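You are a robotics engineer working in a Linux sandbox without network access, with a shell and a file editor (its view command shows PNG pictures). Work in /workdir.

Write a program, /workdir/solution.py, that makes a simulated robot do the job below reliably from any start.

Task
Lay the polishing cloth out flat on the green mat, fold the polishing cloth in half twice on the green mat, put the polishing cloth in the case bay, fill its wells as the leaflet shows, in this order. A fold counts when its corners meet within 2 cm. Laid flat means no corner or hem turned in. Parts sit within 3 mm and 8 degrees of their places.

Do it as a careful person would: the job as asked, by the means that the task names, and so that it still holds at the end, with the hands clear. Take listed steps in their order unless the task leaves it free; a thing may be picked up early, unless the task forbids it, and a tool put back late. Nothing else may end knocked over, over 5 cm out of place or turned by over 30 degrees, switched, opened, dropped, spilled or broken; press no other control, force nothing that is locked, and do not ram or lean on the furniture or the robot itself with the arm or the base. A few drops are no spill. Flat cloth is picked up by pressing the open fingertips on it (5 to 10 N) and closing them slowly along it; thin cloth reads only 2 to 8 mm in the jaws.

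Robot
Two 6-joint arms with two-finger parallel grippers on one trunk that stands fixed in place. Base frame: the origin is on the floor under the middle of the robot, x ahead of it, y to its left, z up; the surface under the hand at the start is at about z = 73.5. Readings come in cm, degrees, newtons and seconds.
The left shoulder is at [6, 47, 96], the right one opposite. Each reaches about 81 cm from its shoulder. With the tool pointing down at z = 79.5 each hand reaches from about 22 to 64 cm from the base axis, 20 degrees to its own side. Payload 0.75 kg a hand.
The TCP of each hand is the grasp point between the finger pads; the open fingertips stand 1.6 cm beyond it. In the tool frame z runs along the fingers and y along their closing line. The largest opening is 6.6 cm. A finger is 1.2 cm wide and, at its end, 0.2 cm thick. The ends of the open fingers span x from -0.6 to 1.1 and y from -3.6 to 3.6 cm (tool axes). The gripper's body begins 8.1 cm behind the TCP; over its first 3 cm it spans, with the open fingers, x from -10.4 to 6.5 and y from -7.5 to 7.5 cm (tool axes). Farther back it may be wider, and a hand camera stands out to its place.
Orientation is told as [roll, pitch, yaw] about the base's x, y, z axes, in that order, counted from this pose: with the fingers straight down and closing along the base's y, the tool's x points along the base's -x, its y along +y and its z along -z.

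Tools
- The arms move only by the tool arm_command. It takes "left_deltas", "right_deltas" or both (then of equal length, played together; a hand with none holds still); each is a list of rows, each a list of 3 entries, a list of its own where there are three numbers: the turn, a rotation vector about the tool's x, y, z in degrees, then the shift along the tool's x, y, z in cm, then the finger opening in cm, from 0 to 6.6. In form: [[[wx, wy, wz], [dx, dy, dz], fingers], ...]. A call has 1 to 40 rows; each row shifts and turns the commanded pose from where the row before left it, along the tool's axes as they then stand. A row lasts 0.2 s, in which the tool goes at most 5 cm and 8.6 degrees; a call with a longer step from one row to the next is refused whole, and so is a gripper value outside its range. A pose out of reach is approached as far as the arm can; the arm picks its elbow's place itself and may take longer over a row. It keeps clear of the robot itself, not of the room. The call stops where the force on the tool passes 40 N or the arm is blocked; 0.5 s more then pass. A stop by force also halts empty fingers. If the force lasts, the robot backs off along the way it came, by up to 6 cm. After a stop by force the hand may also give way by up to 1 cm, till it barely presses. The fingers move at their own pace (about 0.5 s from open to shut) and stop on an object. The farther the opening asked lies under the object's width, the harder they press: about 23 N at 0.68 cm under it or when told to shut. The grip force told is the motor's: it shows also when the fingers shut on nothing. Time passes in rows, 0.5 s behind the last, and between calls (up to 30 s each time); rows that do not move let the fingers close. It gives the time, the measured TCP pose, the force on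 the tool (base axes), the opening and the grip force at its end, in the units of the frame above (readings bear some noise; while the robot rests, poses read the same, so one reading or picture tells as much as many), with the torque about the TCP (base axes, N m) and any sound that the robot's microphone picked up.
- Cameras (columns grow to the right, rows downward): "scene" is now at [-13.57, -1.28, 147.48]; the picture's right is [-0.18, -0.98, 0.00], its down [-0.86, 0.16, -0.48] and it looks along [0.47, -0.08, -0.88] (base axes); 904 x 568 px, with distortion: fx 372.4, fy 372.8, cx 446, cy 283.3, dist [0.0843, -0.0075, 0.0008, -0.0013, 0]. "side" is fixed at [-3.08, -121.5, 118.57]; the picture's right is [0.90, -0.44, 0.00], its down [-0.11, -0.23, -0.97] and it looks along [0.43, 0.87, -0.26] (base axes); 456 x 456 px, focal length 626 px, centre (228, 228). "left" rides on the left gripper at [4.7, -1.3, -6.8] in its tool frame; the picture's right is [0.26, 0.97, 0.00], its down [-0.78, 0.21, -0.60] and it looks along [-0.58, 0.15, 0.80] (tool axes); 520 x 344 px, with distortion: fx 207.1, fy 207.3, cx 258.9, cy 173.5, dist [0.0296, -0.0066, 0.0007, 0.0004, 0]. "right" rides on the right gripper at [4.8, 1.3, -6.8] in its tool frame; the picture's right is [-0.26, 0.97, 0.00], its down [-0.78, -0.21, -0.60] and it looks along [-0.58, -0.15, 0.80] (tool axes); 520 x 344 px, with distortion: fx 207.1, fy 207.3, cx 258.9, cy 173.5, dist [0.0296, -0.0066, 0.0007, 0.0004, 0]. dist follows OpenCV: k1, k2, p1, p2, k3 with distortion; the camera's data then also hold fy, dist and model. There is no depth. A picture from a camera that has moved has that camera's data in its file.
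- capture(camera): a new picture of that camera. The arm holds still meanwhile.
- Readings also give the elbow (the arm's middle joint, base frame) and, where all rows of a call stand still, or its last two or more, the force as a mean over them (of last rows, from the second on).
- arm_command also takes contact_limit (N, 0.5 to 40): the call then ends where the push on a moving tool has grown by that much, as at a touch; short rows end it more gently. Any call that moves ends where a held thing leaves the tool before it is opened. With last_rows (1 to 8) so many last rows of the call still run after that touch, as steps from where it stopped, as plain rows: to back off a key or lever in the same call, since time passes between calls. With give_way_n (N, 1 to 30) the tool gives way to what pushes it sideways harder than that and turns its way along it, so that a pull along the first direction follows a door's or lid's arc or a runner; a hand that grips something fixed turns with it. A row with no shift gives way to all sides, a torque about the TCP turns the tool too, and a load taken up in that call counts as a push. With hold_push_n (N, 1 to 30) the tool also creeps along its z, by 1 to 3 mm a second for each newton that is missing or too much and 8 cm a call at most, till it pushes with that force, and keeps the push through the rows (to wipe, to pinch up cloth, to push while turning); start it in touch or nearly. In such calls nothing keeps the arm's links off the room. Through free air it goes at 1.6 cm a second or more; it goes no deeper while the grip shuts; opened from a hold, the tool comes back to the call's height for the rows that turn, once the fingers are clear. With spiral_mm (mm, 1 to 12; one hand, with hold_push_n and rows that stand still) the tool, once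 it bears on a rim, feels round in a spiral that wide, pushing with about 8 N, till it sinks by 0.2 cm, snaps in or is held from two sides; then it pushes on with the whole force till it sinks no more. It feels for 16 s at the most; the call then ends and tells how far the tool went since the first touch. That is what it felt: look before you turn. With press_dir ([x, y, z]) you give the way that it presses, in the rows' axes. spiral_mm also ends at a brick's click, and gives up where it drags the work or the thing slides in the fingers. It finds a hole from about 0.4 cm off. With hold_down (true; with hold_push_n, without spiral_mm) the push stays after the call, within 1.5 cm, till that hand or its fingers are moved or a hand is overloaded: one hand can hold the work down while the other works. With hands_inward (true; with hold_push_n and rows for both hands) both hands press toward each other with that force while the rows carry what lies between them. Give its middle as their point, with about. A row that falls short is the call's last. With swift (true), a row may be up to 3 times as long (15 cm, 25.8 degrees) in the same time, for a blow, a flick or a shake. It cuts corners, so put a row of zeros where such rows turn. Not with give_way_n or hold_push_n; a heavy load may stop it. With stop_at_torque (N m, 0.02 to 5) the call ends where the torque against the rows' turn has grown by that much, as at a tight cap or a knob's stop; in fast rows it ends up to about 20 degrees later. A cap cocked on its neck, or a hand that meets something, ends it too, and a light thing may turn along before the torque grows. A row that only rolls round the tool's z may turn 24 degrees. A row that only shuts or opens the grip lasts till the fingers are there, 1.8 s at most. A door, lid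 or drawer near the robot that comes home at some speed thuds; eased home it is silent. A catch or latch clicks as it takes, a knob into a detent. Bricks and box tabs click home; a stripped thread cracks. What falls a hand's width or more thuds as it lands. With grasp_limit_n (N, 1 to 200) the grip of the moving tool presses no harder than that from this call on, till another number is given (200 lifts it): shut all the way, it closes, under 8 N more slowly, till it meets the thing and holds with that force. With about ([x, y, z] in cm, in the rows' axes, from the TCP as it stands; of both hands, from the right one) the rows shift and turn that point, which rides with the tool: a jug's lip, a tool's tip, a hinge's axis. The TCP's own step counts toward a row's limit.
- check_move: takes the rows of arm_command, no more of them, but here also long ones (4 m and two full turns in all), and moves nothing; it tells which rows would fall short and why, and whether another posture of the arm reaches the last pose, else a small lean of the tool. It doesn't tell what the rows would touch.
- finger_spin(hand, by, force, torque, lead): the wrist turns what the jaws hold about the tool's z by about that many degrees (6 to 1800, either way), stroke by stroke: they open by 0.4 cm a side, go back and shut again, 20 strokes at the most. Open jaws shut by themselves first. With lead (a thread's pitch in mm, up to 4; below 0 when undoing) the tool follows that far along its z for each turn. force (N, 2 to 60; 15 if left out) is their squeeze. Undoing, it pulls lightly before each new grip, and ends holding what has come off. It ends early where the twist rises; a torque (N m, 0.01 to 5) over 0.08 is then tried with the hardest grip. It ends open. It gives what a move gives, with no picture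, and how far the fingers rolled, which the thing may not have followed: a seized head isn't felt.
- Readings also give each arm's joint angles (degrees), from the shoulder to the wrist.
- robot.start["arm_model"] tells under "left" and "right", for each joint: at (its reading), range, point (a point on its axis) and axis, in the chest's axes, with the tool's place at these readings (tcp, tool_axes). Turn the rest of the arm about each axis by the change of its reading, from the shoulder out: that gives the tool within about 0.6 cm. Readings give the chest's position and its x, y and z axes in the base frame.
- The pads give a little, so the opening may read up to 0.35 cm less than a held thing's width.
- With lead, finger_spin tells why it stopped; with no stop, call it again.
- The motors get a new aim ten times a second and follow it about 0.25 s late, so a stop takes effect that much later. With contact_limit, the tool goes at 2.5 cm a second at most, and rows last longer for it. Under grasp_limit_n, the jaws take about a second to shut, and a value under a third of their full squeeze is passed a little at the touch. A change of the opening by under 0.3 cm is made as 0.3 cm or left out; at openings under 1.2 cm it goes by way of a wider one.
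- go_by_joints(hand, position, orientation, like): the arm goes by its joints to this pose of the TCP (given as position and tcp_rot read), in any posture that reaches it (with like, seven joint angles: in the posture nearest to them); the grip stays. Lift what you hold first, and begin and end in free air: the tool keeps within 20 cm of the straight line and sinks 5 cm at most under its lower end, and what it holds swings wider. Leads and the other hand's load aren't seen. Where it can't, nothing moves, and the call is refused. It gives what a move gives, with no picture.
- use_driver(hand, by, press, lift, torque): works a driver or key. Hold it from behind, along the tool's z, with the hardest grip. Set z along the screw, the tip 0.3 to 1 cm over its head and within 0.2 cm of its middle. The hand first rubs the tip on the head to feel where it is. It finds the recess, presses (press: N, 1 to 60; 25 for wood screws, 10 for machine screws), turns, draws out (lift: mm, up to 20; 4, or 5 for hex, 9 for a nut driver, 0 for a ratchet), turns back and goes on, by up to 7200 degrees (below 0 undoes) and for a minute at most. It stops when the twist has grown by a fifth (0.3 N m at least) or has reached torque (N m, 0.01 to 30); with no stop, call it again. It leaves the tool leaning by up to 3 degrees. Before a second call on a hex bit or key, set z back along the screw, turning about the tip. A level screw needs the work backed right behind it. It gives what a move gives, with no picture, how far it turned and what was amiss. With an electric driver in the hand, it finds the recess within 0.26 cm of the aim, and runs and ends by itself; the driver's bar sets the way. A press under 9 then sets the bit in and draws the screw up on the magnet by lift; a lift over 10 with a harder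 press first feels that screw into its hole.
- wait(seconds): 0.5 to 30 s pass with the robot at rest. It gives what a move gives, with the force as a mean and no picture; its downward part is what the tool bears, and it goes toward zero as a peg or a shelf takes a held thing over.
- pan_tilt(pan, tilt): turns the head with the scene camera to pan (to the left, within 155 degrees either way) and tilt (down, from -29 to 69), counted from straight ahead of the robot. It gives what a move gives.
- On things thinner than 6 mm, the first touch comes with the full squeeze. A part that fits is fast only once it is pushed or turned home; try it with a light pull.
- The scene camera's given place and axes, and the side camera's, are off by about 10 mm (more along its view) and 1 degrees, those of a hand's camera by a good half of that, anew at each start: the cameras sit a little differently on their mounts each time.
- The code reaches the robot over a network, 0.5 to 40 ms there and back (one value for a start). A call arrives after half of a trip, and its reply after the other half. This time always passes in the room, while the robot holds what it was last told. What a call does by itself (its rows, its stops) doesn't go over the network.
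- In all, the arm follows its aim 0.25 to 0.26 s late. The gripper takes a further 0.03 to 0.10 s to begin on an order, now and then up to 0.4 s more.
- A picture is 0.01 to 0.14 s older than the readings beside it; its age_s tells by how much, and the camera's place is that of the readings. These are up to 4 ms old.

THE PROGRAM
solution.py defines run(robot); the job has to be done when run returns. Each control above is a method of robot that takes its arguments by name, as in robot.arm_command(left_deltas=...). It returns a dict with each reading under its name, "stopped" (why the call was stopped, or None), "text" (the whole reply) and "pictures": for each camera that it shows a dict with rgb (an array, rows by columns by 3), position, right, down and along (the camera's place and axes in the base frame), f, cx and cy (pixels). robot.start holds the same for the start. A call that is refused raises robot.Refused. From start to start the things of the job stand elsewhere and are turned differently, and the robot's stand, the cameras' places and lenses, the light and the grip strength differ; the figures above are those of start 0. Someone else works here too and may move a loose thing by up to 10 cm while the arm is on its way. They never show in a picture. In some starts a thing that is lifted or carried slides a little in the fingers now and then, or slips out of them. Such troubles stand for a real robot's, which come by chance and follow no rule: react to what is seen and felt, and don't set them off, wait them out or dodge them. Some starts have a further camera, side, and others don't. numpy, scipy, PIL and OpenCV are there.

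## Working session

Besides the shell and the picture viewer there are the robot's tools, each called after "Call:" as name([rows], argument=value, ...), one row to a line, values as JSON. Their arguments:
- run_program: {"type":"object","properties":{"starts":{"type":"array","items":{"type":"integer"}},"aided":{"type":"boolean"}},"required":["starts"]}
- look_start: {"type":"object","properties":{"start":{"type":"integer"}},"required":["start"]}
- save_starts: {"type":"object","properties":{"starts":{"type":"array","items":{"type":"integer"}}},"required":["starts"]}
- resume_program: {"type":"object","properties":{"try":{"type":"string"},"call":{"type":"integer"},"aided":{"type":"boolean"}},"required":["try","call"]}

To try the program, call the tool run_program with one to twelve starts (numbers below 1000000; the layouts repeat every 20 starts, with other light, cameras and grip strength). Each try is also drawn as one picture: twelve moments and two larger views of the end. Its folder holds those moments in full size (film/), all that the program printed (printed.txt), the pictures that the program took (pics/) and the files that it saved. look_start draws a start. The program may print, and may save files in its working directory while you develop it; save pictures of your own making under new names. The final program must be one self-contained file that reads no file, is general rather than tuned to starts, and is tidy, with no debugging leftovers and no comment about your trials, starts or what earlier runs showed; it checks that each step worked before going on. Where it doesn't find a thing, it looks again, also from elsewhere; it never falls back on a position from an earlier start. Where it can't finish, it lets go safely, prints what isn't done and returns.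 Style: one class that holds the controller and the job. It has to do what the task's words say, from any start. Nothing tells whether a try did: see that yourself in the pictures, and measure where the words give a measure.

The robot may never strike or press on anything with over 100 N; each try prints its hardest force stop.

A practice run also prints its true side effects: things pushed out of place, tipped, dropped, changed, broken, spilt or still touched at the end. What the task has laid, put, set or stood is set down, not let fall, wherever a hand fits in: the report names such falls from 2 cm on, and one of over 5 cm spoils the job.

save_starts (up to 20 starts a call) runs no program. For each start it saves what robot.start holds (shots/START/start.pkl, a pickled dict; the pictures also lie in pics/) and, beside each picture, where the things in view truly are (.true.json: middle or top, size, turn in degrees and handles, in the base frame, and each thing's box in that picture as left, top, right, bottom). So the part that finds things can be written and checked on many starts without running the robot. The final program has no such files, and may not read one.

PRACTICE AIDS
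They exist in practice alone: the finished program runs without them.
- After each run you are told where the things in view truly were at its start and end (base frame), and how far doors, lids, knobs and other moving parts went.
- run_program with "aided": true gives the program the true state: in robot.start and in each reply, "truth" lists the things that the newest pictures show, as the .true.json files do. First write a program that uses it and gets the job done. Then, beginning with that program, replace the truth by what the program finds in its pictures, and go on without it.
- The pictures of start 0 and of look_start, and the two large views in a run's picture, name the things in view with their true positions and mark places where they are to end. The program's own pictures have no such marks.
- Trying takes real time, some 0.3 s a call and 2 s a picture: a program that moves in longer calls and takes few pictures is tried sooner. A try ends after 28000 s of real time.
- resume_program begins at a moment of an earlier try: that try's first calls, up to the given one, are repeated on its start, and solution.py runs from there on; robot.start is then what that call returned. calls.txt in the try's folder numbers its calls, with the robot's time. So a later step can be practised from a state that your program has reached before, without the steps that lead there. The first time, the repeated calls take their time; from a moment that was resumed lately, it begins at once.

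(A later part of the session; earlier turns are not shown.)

```bash
cd /workdir && cat src/40_cloth_hand.py src/45_flat.py
```

```text
    # ----------------------------------------------------- handling the cloth

    def surface(self, point):
        return MAT_Z if np.abs((point - self.mat) @ self.mat_axes)[:2].max() < MAT / 2 else TABLE_Z

    def corner_spot(self, hand, corner, inset, skew=0):
        """Where and how to pinch a corner with level fingertips, best across its middle line; or None."""
        point = corner["tip"] + toward(corner["yaw"]) * inset
        point = at_height(point, self.surface(point))
        x, y, _ = (corner["tip"] - self.mat) @ self.mat_axes
        if x < 0.7 - TABLE_EDGE or y > TABLE_END - 0.7:
            return None
        out = self.bearing(hand, point)
        options = []
        for change in range(-180, 180, 10):
            yaw = corner["yaw"] + skew + change
            if abs(wrap(yaw - out)) > 130:
                continue
            way = np.sign(np.cos(np.radians(yaw - out)))
            for lean in range(0, 39 if way > 0 else 31, 2):
                if self.reaches(hand, point - UP * 1.2, tool_axes(yaw, lean * way)):
                    if self.clearance(point, tool_axes(yaw, lean * way)) > 0.8:
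                        options.append((lean / 2 + abs(wrap(change, 180)) + abs(wrap(yaw - out)) / 20, yaw, lean * way))
                    break
        return (point, tool_axes(*min(options)[1:])) if options else None

    def pressing_step(self, hand, point):
        """How far the command sinks for a few newtons more; the arm is softer farther out."""
        return np.clip(0.45 * (norm((point - self.shoulder[hand])[:2]) / 50) ** 2, 0.18, 0.45)

    def press(self, points):
        """Sink the fingertips from just over {hand: point} till they press on it."""
        free = {h: self.reading[h + "_ft_force"][2] for h in points}
        steps = {h: self.pressing_step(h, points[h]) for h in points}
        sunk = dict.fromkeys(points, 0)
        while steps:
            before, way = {h: self.pose(h)[0] - points[h] for h in steps}, {}
            for h, off in before.items():
                step = steps[h] * (1.6 if off[2] > 0.9 and self.reading[h + "_ft_force"][2] - free[h] < 5 else 1)
                sunk[h] += step
                way[h] = (self.aim(h)[0] - UP * step - at_height(off, 0) * 0.6 * (off[2] > 0.6), self.aim(h)[1], None)
            self.play(self.route([way]))
            for h, off in before.items():
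                push, height = self.reading[h + "_ft_force"][2] - free[h], self.pose(h)[0][2] - points[h][2]
                stalled = off[2] - height < steps[h] / 2
                if push > (9 if stalled else 14) + 7 * (height > 0.55) or sunk[h] > 2.8:
                    del steps[h]

    def touch_down(self, spots):
        """Bring the fingertips down on {hand: (point, axes)} and press them on."""
        sinking, free = dict(spots), None
        for height in (3.2, 2.4, 1.8, 1.3):
            self.steer({h: (point + UP * height, axes) for h, (point, axes) in sinking.items()})
            free = free or {h: self.reading[h + "_ft_force"][2] for h in spots}
            sinking = {h: spot for h, spot in sinking.items() if self.reading[h + "_ft_force"][2] - free[h] < 16}
            if not sinking:
                return
        self.press({h: point for h, (point, _) in sinking.items()})

    def slide(self, goals):
        """Slide the pressing fingertips over the table to {hand: point}."""
        starts = {h: (self.pose(h)[0], *self.aim(h)) for h in goals}
        ways = {h: at_height(goals[h] - starts[h][0], 0) for h in goals}
        log = []
        for _ in range(30):
            rests = {h: at_height(goals[h] - self.pose(h)[0], 0) for h in goals}
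            rests = {h: rest for h, rest in rests.items() if rest @ unit(ways[h]) > 0.15}
            log.append("/".join("%.1f,%.0f" % (norm(rest), self.reading[h + "_ft_force"][2]) for h, rest in rests.items()))
            if not rests:
                break
            most = max(map(norm, rests.values()))
            share, way = np.clip(0.7, 0.3 / most, 3 / most), {}
            for h, rest in rests.items():
                start, aimed, axes = starts[h]
                gone = at_height(self.pose(h)[0] - start, 0)
                drift = gone - unit(ways[h]) * (gone @ unit(ways[h]))
                point = at_height(self.aim(h)[0] + rest * share - drift * 0.5, self.pose(h)[0][2] + aimed[2] - start[2])
                way[h] = (point, axes, None)
            if not self.play(self.route([way], 1)):
                break
        self.trace("slid " + " ".join(log), goals)

    def lift_off(self, *hands):
        """Take the sideways push off the pressing fingertips, then lift them."""
        ends = {h: (self.pose(h)[0], *self.aim(h)) for h in hands}
        self.play(self.route([{h: (at_height(end, aimed[2]), axes, None) for h, (end, aimed, axes) in ends.items()},
                              {h: (end + UP * 3.5, axes, None) for h, (end, _, axes) in ends.items()}], 0.9))

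    def peek(self, tag):
        pass

    def holds_all(self):
        return all(map(self.holds, HANDS))

    def correct_touch(self, spots, tolerance):
        """Set pressing fingertips down anew where they have missed {hand: (point, axes)}."""
        for _ in range(2):
            misses = {h: at_height(spots[h][0] - self.pose(h)[0], 0) for h in spots}
            aims = {h: self.aim(h) for h in spots if norm(misses[h]) > tolerance}
            self.trace("miss %s" % [m[:2].round(2) for m in misses.values()], [])
            if not aims:
                return
            self.play(self.route([{h: (point + misses[h] * share + UP * lift, axes, None) for h, (point, axes) in aims.items()}
                                  for share, lift in ((0, 2.6), (1, 2.6), (1, 0))], 0.7))

    def pinch(self, spots, tolerance=0.6):
        """Press the open fingers on {hand: (point, axes)}, shut them and lift a little; True if all hold."""
        self.touch_down(spots)
        self.correct_touch(spots, tolerance)
        self.trace("down off %s" % [(self.pose(h)[0] - spots[h][0]).round(2) for h in spots], spots)
        self.peek("down")
        if any(norm(self.pose(h)[0] - spots[h][0]) > 3.5 for h in spots):
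            self.lift_off(*spots)
            return False
        eased = {h: (self.aim(h)[0] + UP * 0.6 * self.pressing_step(h, spots[h][0]), self.aim(h)[1], 0) for h in spots}
        if not self.play(self.route([eased, eased])):
            self.press({h: point for h, (point, _) in spots.items()})
            self.grip({h: [0, 0] for h in spots})
        self.play(self.route([{h: (point + UP * 2.6, axes, 0) for h, (point, axes) in spots.items()}], 0.8))
        self.grip({h: [0] for h in spots})
        self.trace("pinch", spots)
        self.peek("up")
        return all(map(self.holds, spots))

    def corner_spots(self, corners, inset, skew=0):
        """Spots for pinching {hand: corner} with the grippers clear of each other, or None."""
        spots = {h: self.corner_spot(h, corner, inset, skew) for h, corner in corners.items()}
        if None in spots.values():
            return None
        return spots if self.hands_apart(*(spots.get(h, self.pose(h)) for h in HANDS)) > 2 else None

    def take_corners(self, corners, inset):
        """Pinch {hand: corner} and lift them a little; False if one cannot be had.

        Close to its tip a pinch takes all layers of a corner, farther in only the top one.
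        """
        self.tried = self.tried[-6:] + [c["tip"] for c in corners.values()]
        doubts = {h: self.own_doubt(corners[h]) for h in corners}
        for more, skew in ((0, 0), (0.3, 0), (0.5, 40), (0.8, -40)):
            spots = self.corner_spots(corners, inset + more, skew)
            if spots is None:
                return False
            self.approach({h: (point + UP * 4.5, axes) for h, (point, axes) in spots.items()}, OPEN)
            corners = {h: self.corner_from_hand(h, corners[h]) for h in corners}
            if None in corners.values():
                return False
            spots = self.corner_spots(corners, inset + more, skew) or spots
            for h in spots:
                self.grip_turn[h] = yaw_of(spots[h][1]) - corners[h]["yaw"]
                self.grip_doubt[h] = min(self.own_doubt(corners[h]), doubts[h])
            self.approach({h: (point + UP * 4, axes) for h, (point, axes) in spots.items()}, 4.6 + 2 * more)
            if self.pinch(spots):
                self.layered = any(self.holds(h) and self.reading[h + "_opening"] > 0.3 for h in HANDS)
                return True
            corners = {h: corners[h] for h in corners if not self.holds(h)}
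        return False

    def held_station(self, hand, point, inward, least=0):
        """The station at which the held corner's middle line points inward, as far as the wrist turns."""
        yaw, out = self.station(hand)[1], self.bearing(hand, point)
        return point, np.clip(yaw + wrap(inward + self.grip_turn[hand] - yaw), out - 140, out + 140), least

    def let_go(self, *hands, opening=5.5):
        """Open the fingers and lift them off the cloth."""
        self.let_go_at = [(self.pose(h)[0], self.grip_doubt[h]) for h in hands if self.holds(h)]
        self.grip({h: np.minimum([2, 4, 5.5, 5.5], opening) for h in hands})
        self.play(self.route([{h: (self.aim(h)[0] + UP * 6, self.aim(h)[1], None) for h in hands}], 1.7))

    def put_down(self):
        """Lower whatever the hands still hold of the cloth onto the mat, and let go."""
        holding = list(filter(self.holds, HANDS))
        if any(p[2] > MAT_Z + 6 or p[0] < self.mat[0] - TABLE_EDGE + 2 for p, _ in map(self.pose, holding)):
            holding = holding[:1]
            self.grip({OTHER[holding[0]]: [3, OPEN, OPEN]})
            self.park(OTHER[holding[0]])
            self.drag(holding[0], True)
        if holding:
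            self.play(self.route([{h: (at_height(self.aim(h)[0], MAT_Z + 0.5), self.aim(h)[1], None) for h in holding}], 1.5))
            self.let_go(*holding)

    def hand_gap(self):
        return norm(self.pose("left")[0] - self.pose("right")[0])

    def draw_taut(self, stations_at, span, most, lag):
        """Part the hands till the cloth between them holds them back by lag; gives the span that it allows."""
        while span < most and self.carry([stations_at(span)], 1) and span - self.hand_gap() < lag and self.holds_all():
            span += 0.7 if span - self.hand_gap() > lag - 0.7 or 26 < span < 33 else 1.3
        return self.hand_gap() - 0.3

    def trace(self, tag, hands):
        pass

    # ----------------------------------------------------- laying it out flat

    def laying_line(self):
        """The y at which to lay the cloth, and the x up to which the hands then reach its far corners."""
        def rated(y):
            spot = self.corner_spot("right", {"tip": vec(self.mat[0] - 15.5, y - 15.5, MAT_Z), "yaw": 45}, 1.1)
            x = self.farthest_hem(y)
            return (abs(y - self.mat[1]) + 4 * max(0, self.mat[0] + 12.5 - x)
                    + (20 if spot is None else abs(wrap(yaw_of(spot[1]) - 45, 180)) / 10)), y, x

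        self.line = self.line or min(map(rated, self.mat[1] + np.arange(-2.4, 2.5, 0.8)))[1:]
        return self.line

    def farthest_hem(self, y):
        """The x up to which both hands can stroke out the far corners of a cloth whose middle is at y."""
        for x in self.mat[0] + np.arange(13, -2, -0.5):
            points = {h: vec(x - 0.9, y + SIDE[h] * (CLOTH / 2 - 0.9), MAT_Z) for h in HANDS}
            if all(self.sliding_axes(h, point, point) is not None for h, point in points.items()):
                break
        return x

    def square_corners(self, sight):
        """The corners of a cloth that lies about square: far left, near left, near right, far right."""
        return [self.box_corner(sight, way) for way in (45, 135, 225, 315)]

    def is_flat(self, sight, lenience=0):
        corners = self.square_corners(sight)
        tips = np.array([c["tip"] for c in corners])
        hems = norm(tips - np.roll(tips, 1, 0))
        self.trace("flat? area %.0f hems %s angles %s blunt %s over %.1f" % (sight["area"], hems.round(1), np.round([c["angle"] for c in corners]), np.round([c["blunt"] for c in corners], 1), self.overhang(sight)), [])
        return (sight["area"] > 862 - 15 * lenience and hems.min() > 28.5 - lenience / 2
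                and all(60 < c["angle"] < 105 and c["blunt"] < 0.8 for c in corners)
                and self.overhang(sight) < 0.6 + lenience and abs(wrap(heading(tips[0] - tips[1]))) < 15)

    def is_nearly_flat(self, sight, pulled):
        """Whether pulling the far corners would do: they lie a little short, or the whole cloth lies too near."""
        corners = self.square_corners(sight)
        tips = np.array([c["tip"] for c in corners])
        hanging = tips[:, 0] < self.mat[0] - TABLE_EDGE + 1.5
        return (sight["area"] > (0.88 * np.prod(sight["sides"]) if hanging.any() else 740)
                and norm(tips - np.roll(tips, 1, 0))[[0, 2]].min() > 24.5
                and tips[[0, 3], 0].min() > min(self.mat[0] + 3.5, self.laying_line()[1] - 5)
                and all(hanging[i] or self.corner_doubt(corners[i]) < 1.5 for i in (1, 2))
                and all(self.own_doubt(c) < 2.5 and not (pulled and c["angle"] > 105) for c in corners[::3]))

    def held_doubts(self, corner):
        """The doubts with which this corner was taken, if a hand has just let go of it."""
        return [doubt for point, doubt in self.let_go_at if norm((corner["tip"] - point)[:2]) < 3.2]

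    def tries_at(self, corner):
        return sum(norm(corner["tip"] - tip) < 1.5 for tip in self.tried)

    def own_doubt(self, corner):
        """Like corner_doubt, but a good corner stays trusted however the fingers have bent it."""
        return min([self.corner_doubt(corner), 4] + [max(doubt, 0.9) for doubt in self.held_doubts(corner)])

    def drawing_goal(self):
        return vec(np.clip(self.mat[0] - 13, 34, 39), np.clip(self.mat[1] - 12, -5, 4), MAT_Z)

    def drag(self, hand, lift):
        """Bring the held corner down at the drawing goal, so that the cloth trails behind it.

        With lift, the cloth is first hung up and taken out over the mat.
        """
        goal = self.drawing_goal()
        if lift:
            point, yaw, _ = self.station(hand)
            tops = [goal + UP * 32 + (vec(14, 30, 0) if hand == "left" else vec(17, 14, 0)) * share
                    for share in np.arange(1, 0, -0.1)]
            top = next((p for p in tops if self.leaning(hand, p + toward(45) * 2, yaw, 30) is not None), tops[-1])
            self.carry([{hand: (at_height(point, MAT_Z + 34), yaw, 0)}, {hand: (top, yaw, 30)}])
        back = heading(self.aim(hand)[0] - goal)
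        self.carry([{hand: self.held_station(hand, at_height(goal + toward(back) * gap, z), back)}
                    for gap, z in ((6, MAT_Z + 3), (2.5, MAT_Z + 0.8), (0, MAT_Z + 0.3))])
        self.trace("dragged", [hand])

    def draw_out(self, sight, inset, first):
        """Draw the cloth across the mat by one corner, which straightens the hems that meet there.

        The first time, the near corner of the heap will do; later the cloth is hung up, best by its tail.
        """
        goal = self.drawing_goal()

        def cost(option):
            hand, c = option
            place = max(0, (c["tip"] - goal) @ vec(1, 0.8, 0) - 14) / 3 if first else -norm(c["tip"] - goal) / 20
            return min(self.corner_doubt(c), 4) / 2 + (hand == "right") + 2 * self.tries_at(c) + place + 2 * (norm(c["tip"] - goal) < 6)

        options = [(h, c) for c in sight["corners"] for h in HANDS if self.corner_spot(h, c, inset)]
        if options:
            hand, corner = min(options, key=cost)
            self.trace("draw out %s" % (corner["tip"] - self.mat), [])
            if self.take_corners({hand: corner}, inset):
                way = corner["tip"] - goal
                self.drag(hand, not first or hand == "right" or norm(way) < 12 or abs(wrap(heading(way) - corner["yaw"])) > 110)

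    def hem_to_take(self, sight, wish, weight):
        """The two corners that look most like the ends of one hem: (cost, corners, way); or None.

        The way is 1 where the cloth lies ahead of that hem and -1 where behind; one against the wish costs weight.
        """
        options = []
        for left, right in permutations(sight["corners"], 2):
            hem = left["tip"] - right["tip"]
            if norm(hem) < 16 or abs(wrap(heading(hem) - 90)) > 75:
                continue
            line = right["tip"] + hem * np.linspace(0.1, 0.9, 9)[:, None]
            astray = norm(line[:, None] - sight["outline"]).min(1).max()
            way = -np.sign(np.cross(hem, sight["outline"].mean(0) - right["tip"])[2])
            cost = (sum(self.own_doubt(c) + 2 * self.tries_at(c) for c in (left, right)) + astray / 2
                    + abs(norm(hem) - 28.5) / 3 + 3 * (norm(hem) > CLOTH + 1.5) + weight * (way != wish))
            options.append((cost, {"left": left, "right": right}, way))
        options.sort(key=lambda option: option[0])
        return next((option for option in options if self.corner_spots(option[1], 1.1)), None)

    def hem_stations(self, x, y, height, span, way, least=0):
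        """Both hands on a hem that lies across at x, with the cloth toward way (1 ahead, -1 behind)."""
        return {h: self.held_station(h, vec(x, y + SIDE[h] * span / 2, MAT_Z + height), -SIDE[h] * (90 - 45 * way),
                                     least) for h in HANDS}

    def laying_path(self, span, way):
        """The stations that lay the cloth down from its hanging height, trailing toward way; or None.

        Trailing behind, it is let down beside the table and drawn up over the edge, which smooths it. Trailing
        ahead, it is swung out and drawn a long way, which unrolls whatever is turned under.
        """
        (y, farthest), height, x = self.laying_line(), CLOTH + 2.5, self.mat[0]
        far, brink = min(x + 10.5, farthest - 2), x - TABLE_EDGE - 4
        near = next(at for at in np.arange(brink + 1, x, 0.5)
                    if all(self.leaning(h, vec(at - 0.5, y + SIDE[h] * 14, MAT_Z + 1)) is not None for h in HANDS))
        for short in np.arange(0, 15, 0.5):
            if way < 0:
                steps = ((x - 14, height, 25), (brink, height, 10), (brink, 20, 0), (brink + 12, 10, 0),
                         (far - short - 9, 3.5, 0), (far - short + 0.3, 1.8, 0), (far - short, 0.3, 0))
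            else:
                out = x + 15 - short
                steps = ((out - 12, height, 25), (out, height, 25), (out - 10, 24, 20), (near + 5, 10, 0),
                         (near, 5, 0), (max(near, brink + 5.5), 1.2, 0))
            path = [self.hem_stations(at, y + max(0, span - CLOTH) / 2, z, span, way, lean) for at, z, lean in steps]
            if self.ways_along(path[:2], 1) and self.ways_along(path[-2:], 1) and self.ways_along(path, 2):
                return path
        return None

    def lay_out(self, corners, way, inset):
        """Hang the cloth from two corners and lay it down trailing toward way; True if it was laid."""
        path = self.take_corners(corners, inset) and self.laying_path(CLOTH - 1, way)
        if not path:
            return False
        x, y, _ = (path[0]["left"][0] + path[0]["right"][0]) / 2
        lifted = {h: (point + UP * 4, yaw, lean) for h, (point, yaw, lean) in zip(HANDS, map(self.station, HANDS))}
        gap = min(self.hand_gap() - 0.5, 25.5)
        if not (self.carry([lifted, self.hem_stations(x, y, CLOTH - 7, min(gap, 24), way, 25)], 3.5)
                and self.carry([self.hem_stations(x, y, CLOTH + 3, gap, way, 25)], 1.4)):
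            return False
        span = self.draw_taut(lambda span: self.hem_stations(x, y, CLOTH + 3, span, way, 25), gap + 1, 44, 3.1)
        self.trace("hang %.1f way %d" % (span, way), HANDS)
        path = self.holds_all() and self.laying_path(span + 0.8, way)
        legs = path and (((path[:3], 3), (path[3:], 2.2)) if way < 0 else ((path[:1], 1), (path[1:3], 4.6), (path[3:], 2.2)))
        if not (legs and all(self.carry(*leg) and self.holds_all() for leg in legs)):
            return False
        self.trace("laid", HANDS)
        self.let_go(*HANDS, opening=3.6)
        return True

    def sliding_axes(self, hand, start, end):
        """Tool axes with which the shut fingertips can stroke the mat from start to end; or None."""
        far = max(start, end, key=lambda p: norm(p - self.shoulder[hand])) - UP * 1.2
        out = self.bearing(hand, far)
        for change in sorted(range(-90, 91, 30), key=abs):
            leaning = [turn(toward(out - 90) * lean) @ tool_axes(out + change) for lean in range(0, 47, 3)]
            leaning = [axes for axes in leaning if self.reaches(hand, far, axes, 1.5)]
            axes = next((axes for margin in (4, 2.5, 1.5) for axes in leaning if self.reaches(hand, far, axes, margin)), None)
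            if axes is not None and min(self.clearance(p, axes, 0) for p in (start, end)) > 0.8:
                return axes
        return None

    def corner_stroke(self, hand, corner, goal):
        """The stroke (start, axes, end) that brings a far corner to goal; None if there is none.

        Where the corner is out of reach, the fingertips push it ahead from a place farther back on the side hem.
        """
        for back, short in [(0, 0), (0, 0.4), (0, 0.8)] + [(back, 0.4) for back in np.arange(1.5, 16, 1.5)]:
            inward = -135 * SIDE[hand]
            turned = np.clip(wrap(corner["yaw"] - inward), -5, 5) if back else wrap(corner["yaw"] - inward)
            start = at_height(corner["tip"] + toward(inward + turned) * 1.3 - toward(turned) * back, MAT_Z)
            end = goal + toward(inward) * 1.3 - vec(back + short, 0, 0)
            axes = self.sliding_axes(hand, start, end)
            if axes is not None:
                return start + UP * (0.1 + 0.49 * np.sin(np.radians(lean_of(axes)))), axes, end
        return None

    def pull_corners(self, sight):
        """Stroke the far corners out to where they belong, which draws the whole cloth onto the mat.

        Where that is out of reach, corners that have just been let go are first smoothed as far as the hands get.
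        """
        far_left, near_left, near_right, far_right = self.square_corners(sight)
        corners, near = {"left": far_left, "right": far_right}, np.array([near_left["tip"], near_right["tip"]])
        middle = vec(np.clip(near[:, 0].max() + CLOTH + 0.2, self.mat[0] + 12.4, self.mat[0] + 17),
                     np.clip(near[:, 1].mean(), self.mat[1] - 2.4, self.mat[1] + 2), MAT_Z)
        if self.held_doubts(far_right) and self.laying_line()[1] < self.mat[0] + 12:
            middle[:2] = self.laying_line()[::-1]
        self.let_go_at = []

        def strokes():
            plan = {h: self.corner_stroke(h, corners[h], middle + vec(0, SIDE[h] * (CLOTH / 2 + 0.1), 0)) for h in HANDS}
            return None if None in plan.values() else plan

        plan = strokes()
        if plan is None:
            return
        self.approach({h: (point + UP * 6, axes) for h, (point, axes, _) in plan.items()}, OPEN)
        corners = {h: self.corner_from_hand(h, corners[h]) for h in HANDS}
        plan = None if None in corners.values() else strokes()
        if plan is None:
            return
        self.trace("strokes %s" % [((p - self.mat)[:2].round(1), (e - self.mat)[:2].round(1)) for p, _, e in plan.values()], [])
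        self.approach({h: (point + UP * 4.5, axes) for h, (point, axes, _) in plan.items()}, 0)
        self.touch_down({h: plan[h][:2] for h in HANDS})
        self.correct_touch({h: plan[h][:2] for h in HANDS}, 0.45)
        self.slide({h: plan[h][2] for h in HANDS})
        self.lift_off(*HANDS)

    def unfold(self, sight, way):
        """Hang a folded cloth up by the top layer of its corner that lies toward the heading way, and draw it out."""
        if self.take_corners({"left": self.box_corner(sight, way)}, 3.2):
            self.drag("left", True)
        self.put_down()

    def lay_flat(self):
        """Lay the cloth out till it is seen to lie flat on the mat; gives that sight, or None."""
        laid, drawn, pulls = 0, False, 0
        for attempt in range(60):
            sight = self.see_cloth()
            if sight is None or self.is_flat(sight, min(0.5 * (attempt // 8), 1.5)):
                return sight
            if pulls < 3 and self.is_nearly_flat(sight, pulls):
                pulls += 1
                self.pull_corners(sight)
                continue
            hem = self.hem_to_take(sight, -laid or -1, 6 if laid else 2)
            self.trace("hem %s" % (hem and (round(hem[0], 1), hem[2]),), [])
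            drawn = hem is None or hem[0] > (9 if drawn else 7 if self.tried else 2.5)
            laid, pulls, inset = 0, 0, 3.2 if self.layered and sight["area"] < 500 else 1.1
            if drawn:
                self.draw_out(sight, inset, not self.tried)
            elif self.lay_out(*hem[1:], inset):
                laid = hem[2]
            self.put_down()
        return None
```

```bash
cd /workdir && cat src/50_fold.py src/90_job.py
```

```text
    # --------------------------------------------------------------- folding

    def level_spot(self, hand, point, yaw, least=0, skew=0, margin=2.4):
        """A pose on the mat with level fingertips, or None.

        It leans along its yaw as the reach needs, and turns up to skew away from the shoulder where that helps.
        """
        options = []
        for change in np.arange(0, skew + 1, 10):
            turned = yaw + change * np.sign(wrap(self.bearing(hand, point) - yaw))
            for lean in range(least, 43, 2):
                spot = at_height(point, MAT_Z + 0.1 + 0.49 * np.sin(np.radians(lean))), tool_axes(turned, lean)
                if self.reaches(hand, spot[0] - UP * 1.2, spot[1], margin):
                    if self.clearance(*spot, 4.8) > 0.6:
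                        options.append((lean + change, spot))
                    break
        return min(options, key=lambda option: option[0])[1] if options else None

    def look_placed(self, hand):
        """A hand's picture, with the arm's error learnt anew from the mat's edges in it."""
        camera = self.look(hand)
        change, seen = self.fit_camera(camera, self.mat_edges(), (12, 5, 2), vec(0.5, 0.5, 0.4, 1.5, 1.5, 1.5))
        if np.sort(seen.reshape(4, -1).sum(1))[1] >= 5:
            self.note_arm_error(hand, camera["read"], self.pose_behind(self.moved(camera, change)))
        return self.mounted(camera, self.true_pose(hand, *camera["read"]))

    def edge_middle(self, camera, middle, inward, slack_ahead=0.5):
        """The middle of a full-length edge of the cloth, as this camera shows it near middle; or None.

        What the edge lacks of its length lies in waves; slack_ahead is their share beyond the middle.
        """
        outline = self.cloth_outline(camera)
        if outline is None:
            return None
        along = np.cross(UP, inward)
        along *= np.sign(along[0])
        u, v = ((outline[0][outline[1]] - middle) @ axis for axis in (along, inward))
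        near = v[(abs(u) < 3) & (abs(v) < 3)]
        if len(near) < 8:
            return None
        v = v - np.median(near)
        ends = [u[(abs(u - end * CLOTH / 2) < 3) & (v > 1.2) & (v < 4.5)] for end in (1, -1)]
        if min(len(end) for end in ends) < 6:
            return None
        far, close = (np.median(end) for end in ends)
        self.trace("edge %.2f" % (far - close), [])
        slack = max(0, CLOTH + 0.2 - (far - close))
        return middle + along * ((far + close) / 2 + slack * (slack_ahead - 0.5)) + inward * np.median(near)

    def ridge_stations(self, centre, across, span, height, least=0):
        """Both hands facing each other on a ridge that runs from right to left with the heading across."""
        return {h: self.held_station(h, at_height(centre + toward(across) * SIDE[h] * span / 2, MAT_Z + height),
                                     across + 90 + 90 * SIDE[h], least) for h in HANDS}

    def edge_near(self, camera, point, inward):
        """The point moved along inward onto the cloth's edge, as this camera shows it; or None."""
        outline = self.cloth_outline(camera, point)
        if outline is None:
            return None
        u, v = ((outline[0][outline[1]] - point) @ axis for axis in (np.cross(UP, inward), inward))
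        near = v[(abs(u) < 3) & (abs(v) < 2.5)]
        return point + inward * np.median(near) if len(near) >= 8 else None

    def ridge_path(self, end, across, span, way, least):
        """The stations that hang a doubled cloth up by its ridge, swing it out and lay it, the ridge at end."""
        return [self.ridge_stations(end - toward(way) * back, across, span, height, least)
                for back, height in ((13, 17), (19, 15.5), (11, 8.3), (5, 3.5), (0, 1.2))]

    def strip_spots(self, hem, fold, far):
        """Where to take the once folded cloth, with the hand far on the lower hem and the other one near the fold.

        Gives (effort, {hand: spot}); the effort is endless where the hands do not get there together.
        """
        across, near = heading(hem - fold), OTHER[far]
        first = self.level_spot(far, hem - toward(across) * 0.1, across, 0, 0, 1.7)
        options = [(np.inf, None)]
        for skew in (0, 10, 20, 30, 45) if first else ():
            for least in range(18, 43, 4):
                second = self.level_spot(near, fold + toward(across) * self.RIN, across - SIDE[near] * skew, least, 0, 1.7)
                apart = self.hands_apart(first, second) if second else 0
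                if apart > 2:
                    effort = lean_of(first[1]) + skew + lean_of(second[1]) / 2 + 12 * max(0, 3 - apart) + 8 * (far == "right")
                    options.append((effort, {far: first, near: second}))
        return min(options, key=lambda option: option[0])

    ALPHA, SHIFT, RIN, SLIDE, TILT, PULL, BACK = 13, 0, 0.8, 1.6, 0, 0, 19

    def fold_once(self, sight):
        """Lift the flat cloth by the middles of its side hems and lay it down doubled; True if it was laid."""
        middles = {h: (self.box_corner(sight, 45 * SIDE[h])["tip"] + self.box_corner(sight, 135 * SIDE[h])["tip"]) / 2
                   for h in HANDS}
        across = unit(middles["left"] - middles["right"])
        inward = {h: -across * SIDE[h] for h in HANDS}
        self.approach({h: (p + UP * 14, self.leaning(h, p + UP * 14, heading(inward[h]))) for h, p in middles.items()}, OPEN)
        spots = {}
        for h in HANDS:
            middle = self.edge_middle(self.look_placed(h), middles[h], inward[h], 0.8)
            middle = middles[h] if middle is None else middle
            spots[h] = self.level_spot(h, middle + inward[h] * 1.2, heading(inward[h]) - self.ALPHA, 0, 30)
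            if spots[h] is None:
                return False
            self.grip_turn[h] = 0
        for _ in range(3):
            empty = {h: spots[h] for h in HANDS if not self.holds(h)}
            self.approach({h: (point + UP * 4, axes) for h, (point, axes) in empty.items()}, 4.8)
            if self.pinch(empty):
                break
        else:
            return False
        span, centre = self.hand_gap(), (spots["left"][0] + spots["right"][0]) / 2

        def path(end, span):
            stations = self.ridge_path(end, 90, span, 180, 20)
            return stations[:-1] + [self.ridge_stations(end, 90, span, 1.0)]

        def cost(end):
            effort = min(self.strip_spots(end + vec(13.8, 0, 0), end - vec(1.4, 0, 0), h)[0] for h in HANDS)
            off = abs(end[1] - self.mat[1])
            return min(effort, 200) + off + max(0, off - 3) * 8 + 40 * max(0, 1 - self.room_along(path(end, span + 0.5)))

        end = min((vec(max(self.mat[0] - 16.6, 32), self.mat[1] + y, MAT_Z) for y in (-3.6, -3, -2, -1, 0, 1, 2, 3, 3.6)), key=cost)
        self.trace("strip at %s cost %.0f" % (end - self.mat, cost(end)), [])
        if not self.carry([self.ridge_stations(centre, heading(across), span, z) for z in (8, 17)] + path(end, span)[:1], 1.7):
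            return False
        span = self.draw_taut(lambda span: path(end, span)[0], span, span + 6, 1.9)
        if not (self.holds_all() and self.carry(path(end, span)[1:], 3.5)):
            return False
        self.trace("laid", HANDS)
        self.let_go(*HANDS)
        return True

    def take_strip(self, sight):
        """Pinch the once folded cloth across its middle; gives the heading from its fold to its hems, or None.

        A pinch takes one layer only, so the upper hem is first stroked back to bare the lower one, on which it rides.
        """
        hem, fold = ((self.box_corner(sight, way)["tip"] + self.box_corner(sight, -way)["tip"]) / 2 for way in (45, 135))
        across, far = unit(hem - fold), min(HANDS, key=lambda h: self.strip_spots(hem, fold, h)[0])
        near, spots = OTHER[far], self.strip_spots(hem, fold, far)[1]
        if spots is None:
            return None

        def hover(hand, height, back=0.0, aside=0.0, opening=None):
            point = spots[hand][0] + UP * height - across * back + np.cross(UP, across) * SIDE[hand] * aside
            return {hand: (point, spots[hand][1], opening)}

        self.approach({h: hover(h, 13, 5)[h][:2] for h in HANDS}, OPEN)
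        seen = [self.edge_middle(self.look_placed(far), hem, -across), self.edge_middle(self.look_placed(near), fold, across)]
        self.trace("R far %s scene %s %s seen %s" % (far, hem - self.mat, fold - self.mat, [p if p is None else p - self.mat for p in seen]), [])
        hem, fold = (old if new is None else new for old, new in zip((hem, fold), seen))
        spots = self.strip_spots(hem, fold, far)[1] or spots
        self.play(self.route([{**hover(far, 4, 1.3, 0, 4.6), **hover(near, 7, 3, 11, 3.8)}], 3))
        self.touch_down({far: hover(far, 0, 1.3)[far][:2]})
        start = self.pose(far)[0]
        self.slide({far: start - across * self.SLIDE})
        self.trace("R slid %s" % (self.pose(far)[0] - start), [])
        self.lift_off(far)
        self.play(self.route([hover(far, 4), hover(near, 4), {far: (None, None, None)}], 3))
        hem, fold = self.edge_near(self.look(far), hem, across), self.edge_near(self.look(near), fold, across)
        if hem is None or fold is None:
            return None
        shift = np.cross(UP, across) * self.SHIFT
        spots = self.strip_spots(hem + shift, fold + shift, far)[1] or spots
        self.trace("R hem %s fold %s width %.2f" % (hem - self.mat, fold - self.mat, (hem - fold) @ across), [])
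        self.strip = hem, fold, far
        return heading(across) if self.pinch(spots, 0.2) else None

    def fold_again(self, sight):
        """Lift the once folded cloth across its middle and lay it down with the new fold toward the case."""
        taken = self.take_strip(sight)
        if taken is None:
            return False
        held = {h: self.aim(h) for h in HANDS}
        middle = (held["left"][0] + held["right"][0]) / 2
        self.trace("apart %.1f" % self.hands_apart(held["left"], held["right"]), HANDS)

        def poses(centre, across, z, tilt=0):
            rotation, way = turn(UP * (across - taken)), {}
            for h, (point, axes) in held.items():
                arm = rotation @ at_height(point - middle, 0)
                arm = arm + unit(arm) * self.PULL / 2
                point = at_height(centre, MAT_Z + z) + turn(toward(across + 90) * tilt) @ arm
                rolled = (turn(toward(across) * roll) @ rotation @ axes for roll in sorted(range(-45, 46, 3), key=abs))
                way[h] = (point, next((axes for axes in rolled if self.reaches(h, point, axes, 1.7)), None), None)
            return way

        def possible(ways):
            return all(all(way[h][1] is not None for h in HANDS) and self.hands_apart(*(way[h][:2] for h in HANDS)) > 1
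                       for way in ways)

        def path(end, across):
            B = self.BACK
            return [poses(end + toward(across + 90) * back, across, z)
                    for back, z in ((13, 17), (B, 15.5), (B - 7.5, 8.3), (B - 13, 3.5), (0, 1.2))]

        def cost(place):
            end, across = place
            square = np.array([end + toward(across) * side + toward(across + 90) * back for side in (-8, 8) for back in (-0.5, 15.2)])
            if np.abs((square - self.mat) @ self.mat_axes)[:, :2].max() > MAT / 2 - 0.2:
                return np.inf
            last = poses(end, across, 1.2)
            if not possible([last]):
                return np.inf
            room = min(self.clearance(*last[h][:2], 3) for h in HANDS)
            return (abs(across) / 10 + max(lean_of(last[h][1]) - lean_of(held[h][1]) for h in HANDS) / 4
                    - (end - self.mat) @ vec(0.4, 0.1, 0) + 40 * max(0, 1 - room))

        places = [(self.on_mat(x, y), across) for x in np.arange(-9, 1, 1.5) for y in range(-14, 3, 2) for across in (-15, 0, 15, 30, 45)]
        place = next((place for place in sorted(places, key=cost) if cost(place) < np.inf and possible(path(*place))), None)
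        if place is None:
            return False
        ways, hung = path(*place), poses(middle, taken, 16)
        self.trace("R square at %s %d cost %.0f" % (place[0] - self.mat, place[1], cost(place)), [])
        if not self.play(self.route([poses(middle, taken, 8), hung], 1.5)):
            return False
        self.across = taken
        self.peek('hung')
        tilts = [poses(middle, taken, z, self.TILT) for z in (20, 18, 20)]
        if self.TILT and possible(tilts):
            self.play(self.route(tilts + [hung], 2))
            self.peek('tilted')
        if not (self.play(self.route(ways[:1], 2)) and self.holds_all() and self.play(self.route(ways[1:], 3))):
            return False
        for _ in range(2):
            self.steer({h: ways[-1][h][:2] for h in HANDS})
        self.across = place[1]
        self.trace("laid", HANDS)
        self.peek('laid')
        self.let_go(*HANDS, opening=2)
        self.fold_heading = place[1] - 90
        return True

    def stow_cloth(self, sight):
        """Pinch the folded cloth's last fold and draw it over the case's rim into the bay."""
        if not (self.survey() and self.place_by_case()):
            return False
        hand, bay = "right", self.in_case(*BAY[:2])
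        case_error = self.arm_errors[hand][-1]
        ends = [self.box_corner(sight, self.fold_heading + way)["tip"] for way in (45, -45)]
        middle, yaw = (ends[0] + ends[1]) / 2, heading(ends[0] - ends[1])
        inward = toward(yaw + 90)
        spot = self.level_spot(hand, middle + inward * 0.7, yaw, 0, 10)
        if spot is None:
            return False
        self.approach({hand: (middle + UP * 7, spot[1])}, OPEN)
        for bite in (2.0, 2.4, 2.8):
            middle = self.edge_near(self.look_placed(hand), middle, inward)
            spot = None if middle is None else self.level_spot(hand, middle + inward * (bite - 0.6) / 2, yaw, 0, 10)
            if spot is None:
                return False
            self.approach({hand: (spot[0] + UP * 4.5, spot[1])}, bite + 0.6)
            if self.pinch({hand: spot}):
                break
            self.approach({hand: (middle + UP * 7, spot[1])}, OPEN)
        else:
            return False
        self.grip_turn[hand] = yaw_of(spot[1]) - heading(inward)
        self.arm_errors[hand].append(case_error)
        tail, stations = middle + inward * 11, []
        for x, y, z in ((4.5, 14, 4.5), (3.5, 7, 4.5), (1.8, 0, 4.5), (1.2, -4, 3), (1, -6.8, 2)):
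            point = at_height(bay + vec(x, y, 0), MAT_Z + z)
            while self.leaning(hand, point - UP, None) is None or lean_of(self.leaning(hand, point - UP, None)) > 40:
                point = point - toward(self.bearing(hand, point)) * 0.5
            tail = point + unit(at_height(tail - point, 0)) * 11
            stations.append({hand: self.held_station(hand, point, heading(tail - point))})
        if not self.carry(stations, 1.5):
            return False
        self.steer({hand: (point, self.aim(hand)[1])})
        self.trace("laid", [hand])
        self.let_go(hand, opening=3)
        return True

    # ---------------------------------------------------------------- the job

    def is_strip(self, sight):
        return 410 < sight["area"] < 485 and sight["sides"][0] < 16.7 and 27.5 < sight["sides"][1] < 31.8

    def is_square(self, sight):
        return 185 < sight["area"] < 255 and sight["sides"][1] < 17.5

    def cloth_in_bay(self):
        if not self.survey():
            return False
        bay = self.in_case(*BAY[:2], FLOOR_Z)
        outline = self.cloth_outline(self.look("scene"), bay, FLOOR_Z + 0.6)
        if outline is None:
            return False
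        local = (outline[0] - bay) @ self.case_axes
        area = cv2.contourArea(local[:, :2].astype(np.float32))
        self.trace("in bay: area %.0f from %s to %s" % (area, local.min(0)[:2], local.max(0)[:2]), [])
        return area > 120 and np.abs(local[:, :2]).max() < 10.6

    def do_cloth(self):
        """Lay the cloth flat, fold it twice and stow it; a step that fails is tried again, or all from the start."""
        steps = ((self.is_flat, self.fold_once), (self.is_strip, self.fold_again), (self.is_square, self.stow_cloth))
        for _ in range(3):
            stage, sight = 0, self.lay_flat()
            if sight is None:
                return False
            for _ in range(8):
                finished = steps[stage][1](sight)
                self.put_down()
                if stage == 2 and self.cloth_in_bay():
                    return True
                sight = self.see_cloth()
                if sight and finished and stage < 2 and steps[stage + 1][0](sight):
                    stage += 1
                elif not (sight and steps[stage][0](sight)):
                    break
        return False

    def fill_well(self, name):
        for _ in range(4):
            if self.survey() and name in self.places and self.take_part(name) and self.insert_part(name):
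                self.seated.append(name)
                return True
            if self.held:
                return False
        return False

    def work(self):
        self.park()
        if not (self.calibrate_head() and all(map(self.calibrate_arm, HANDS)) and self.survey()):
            return
        if not self.do_cloth():
            return
        for name in PARTS:
            if not self.fill_well(name):
                return
```

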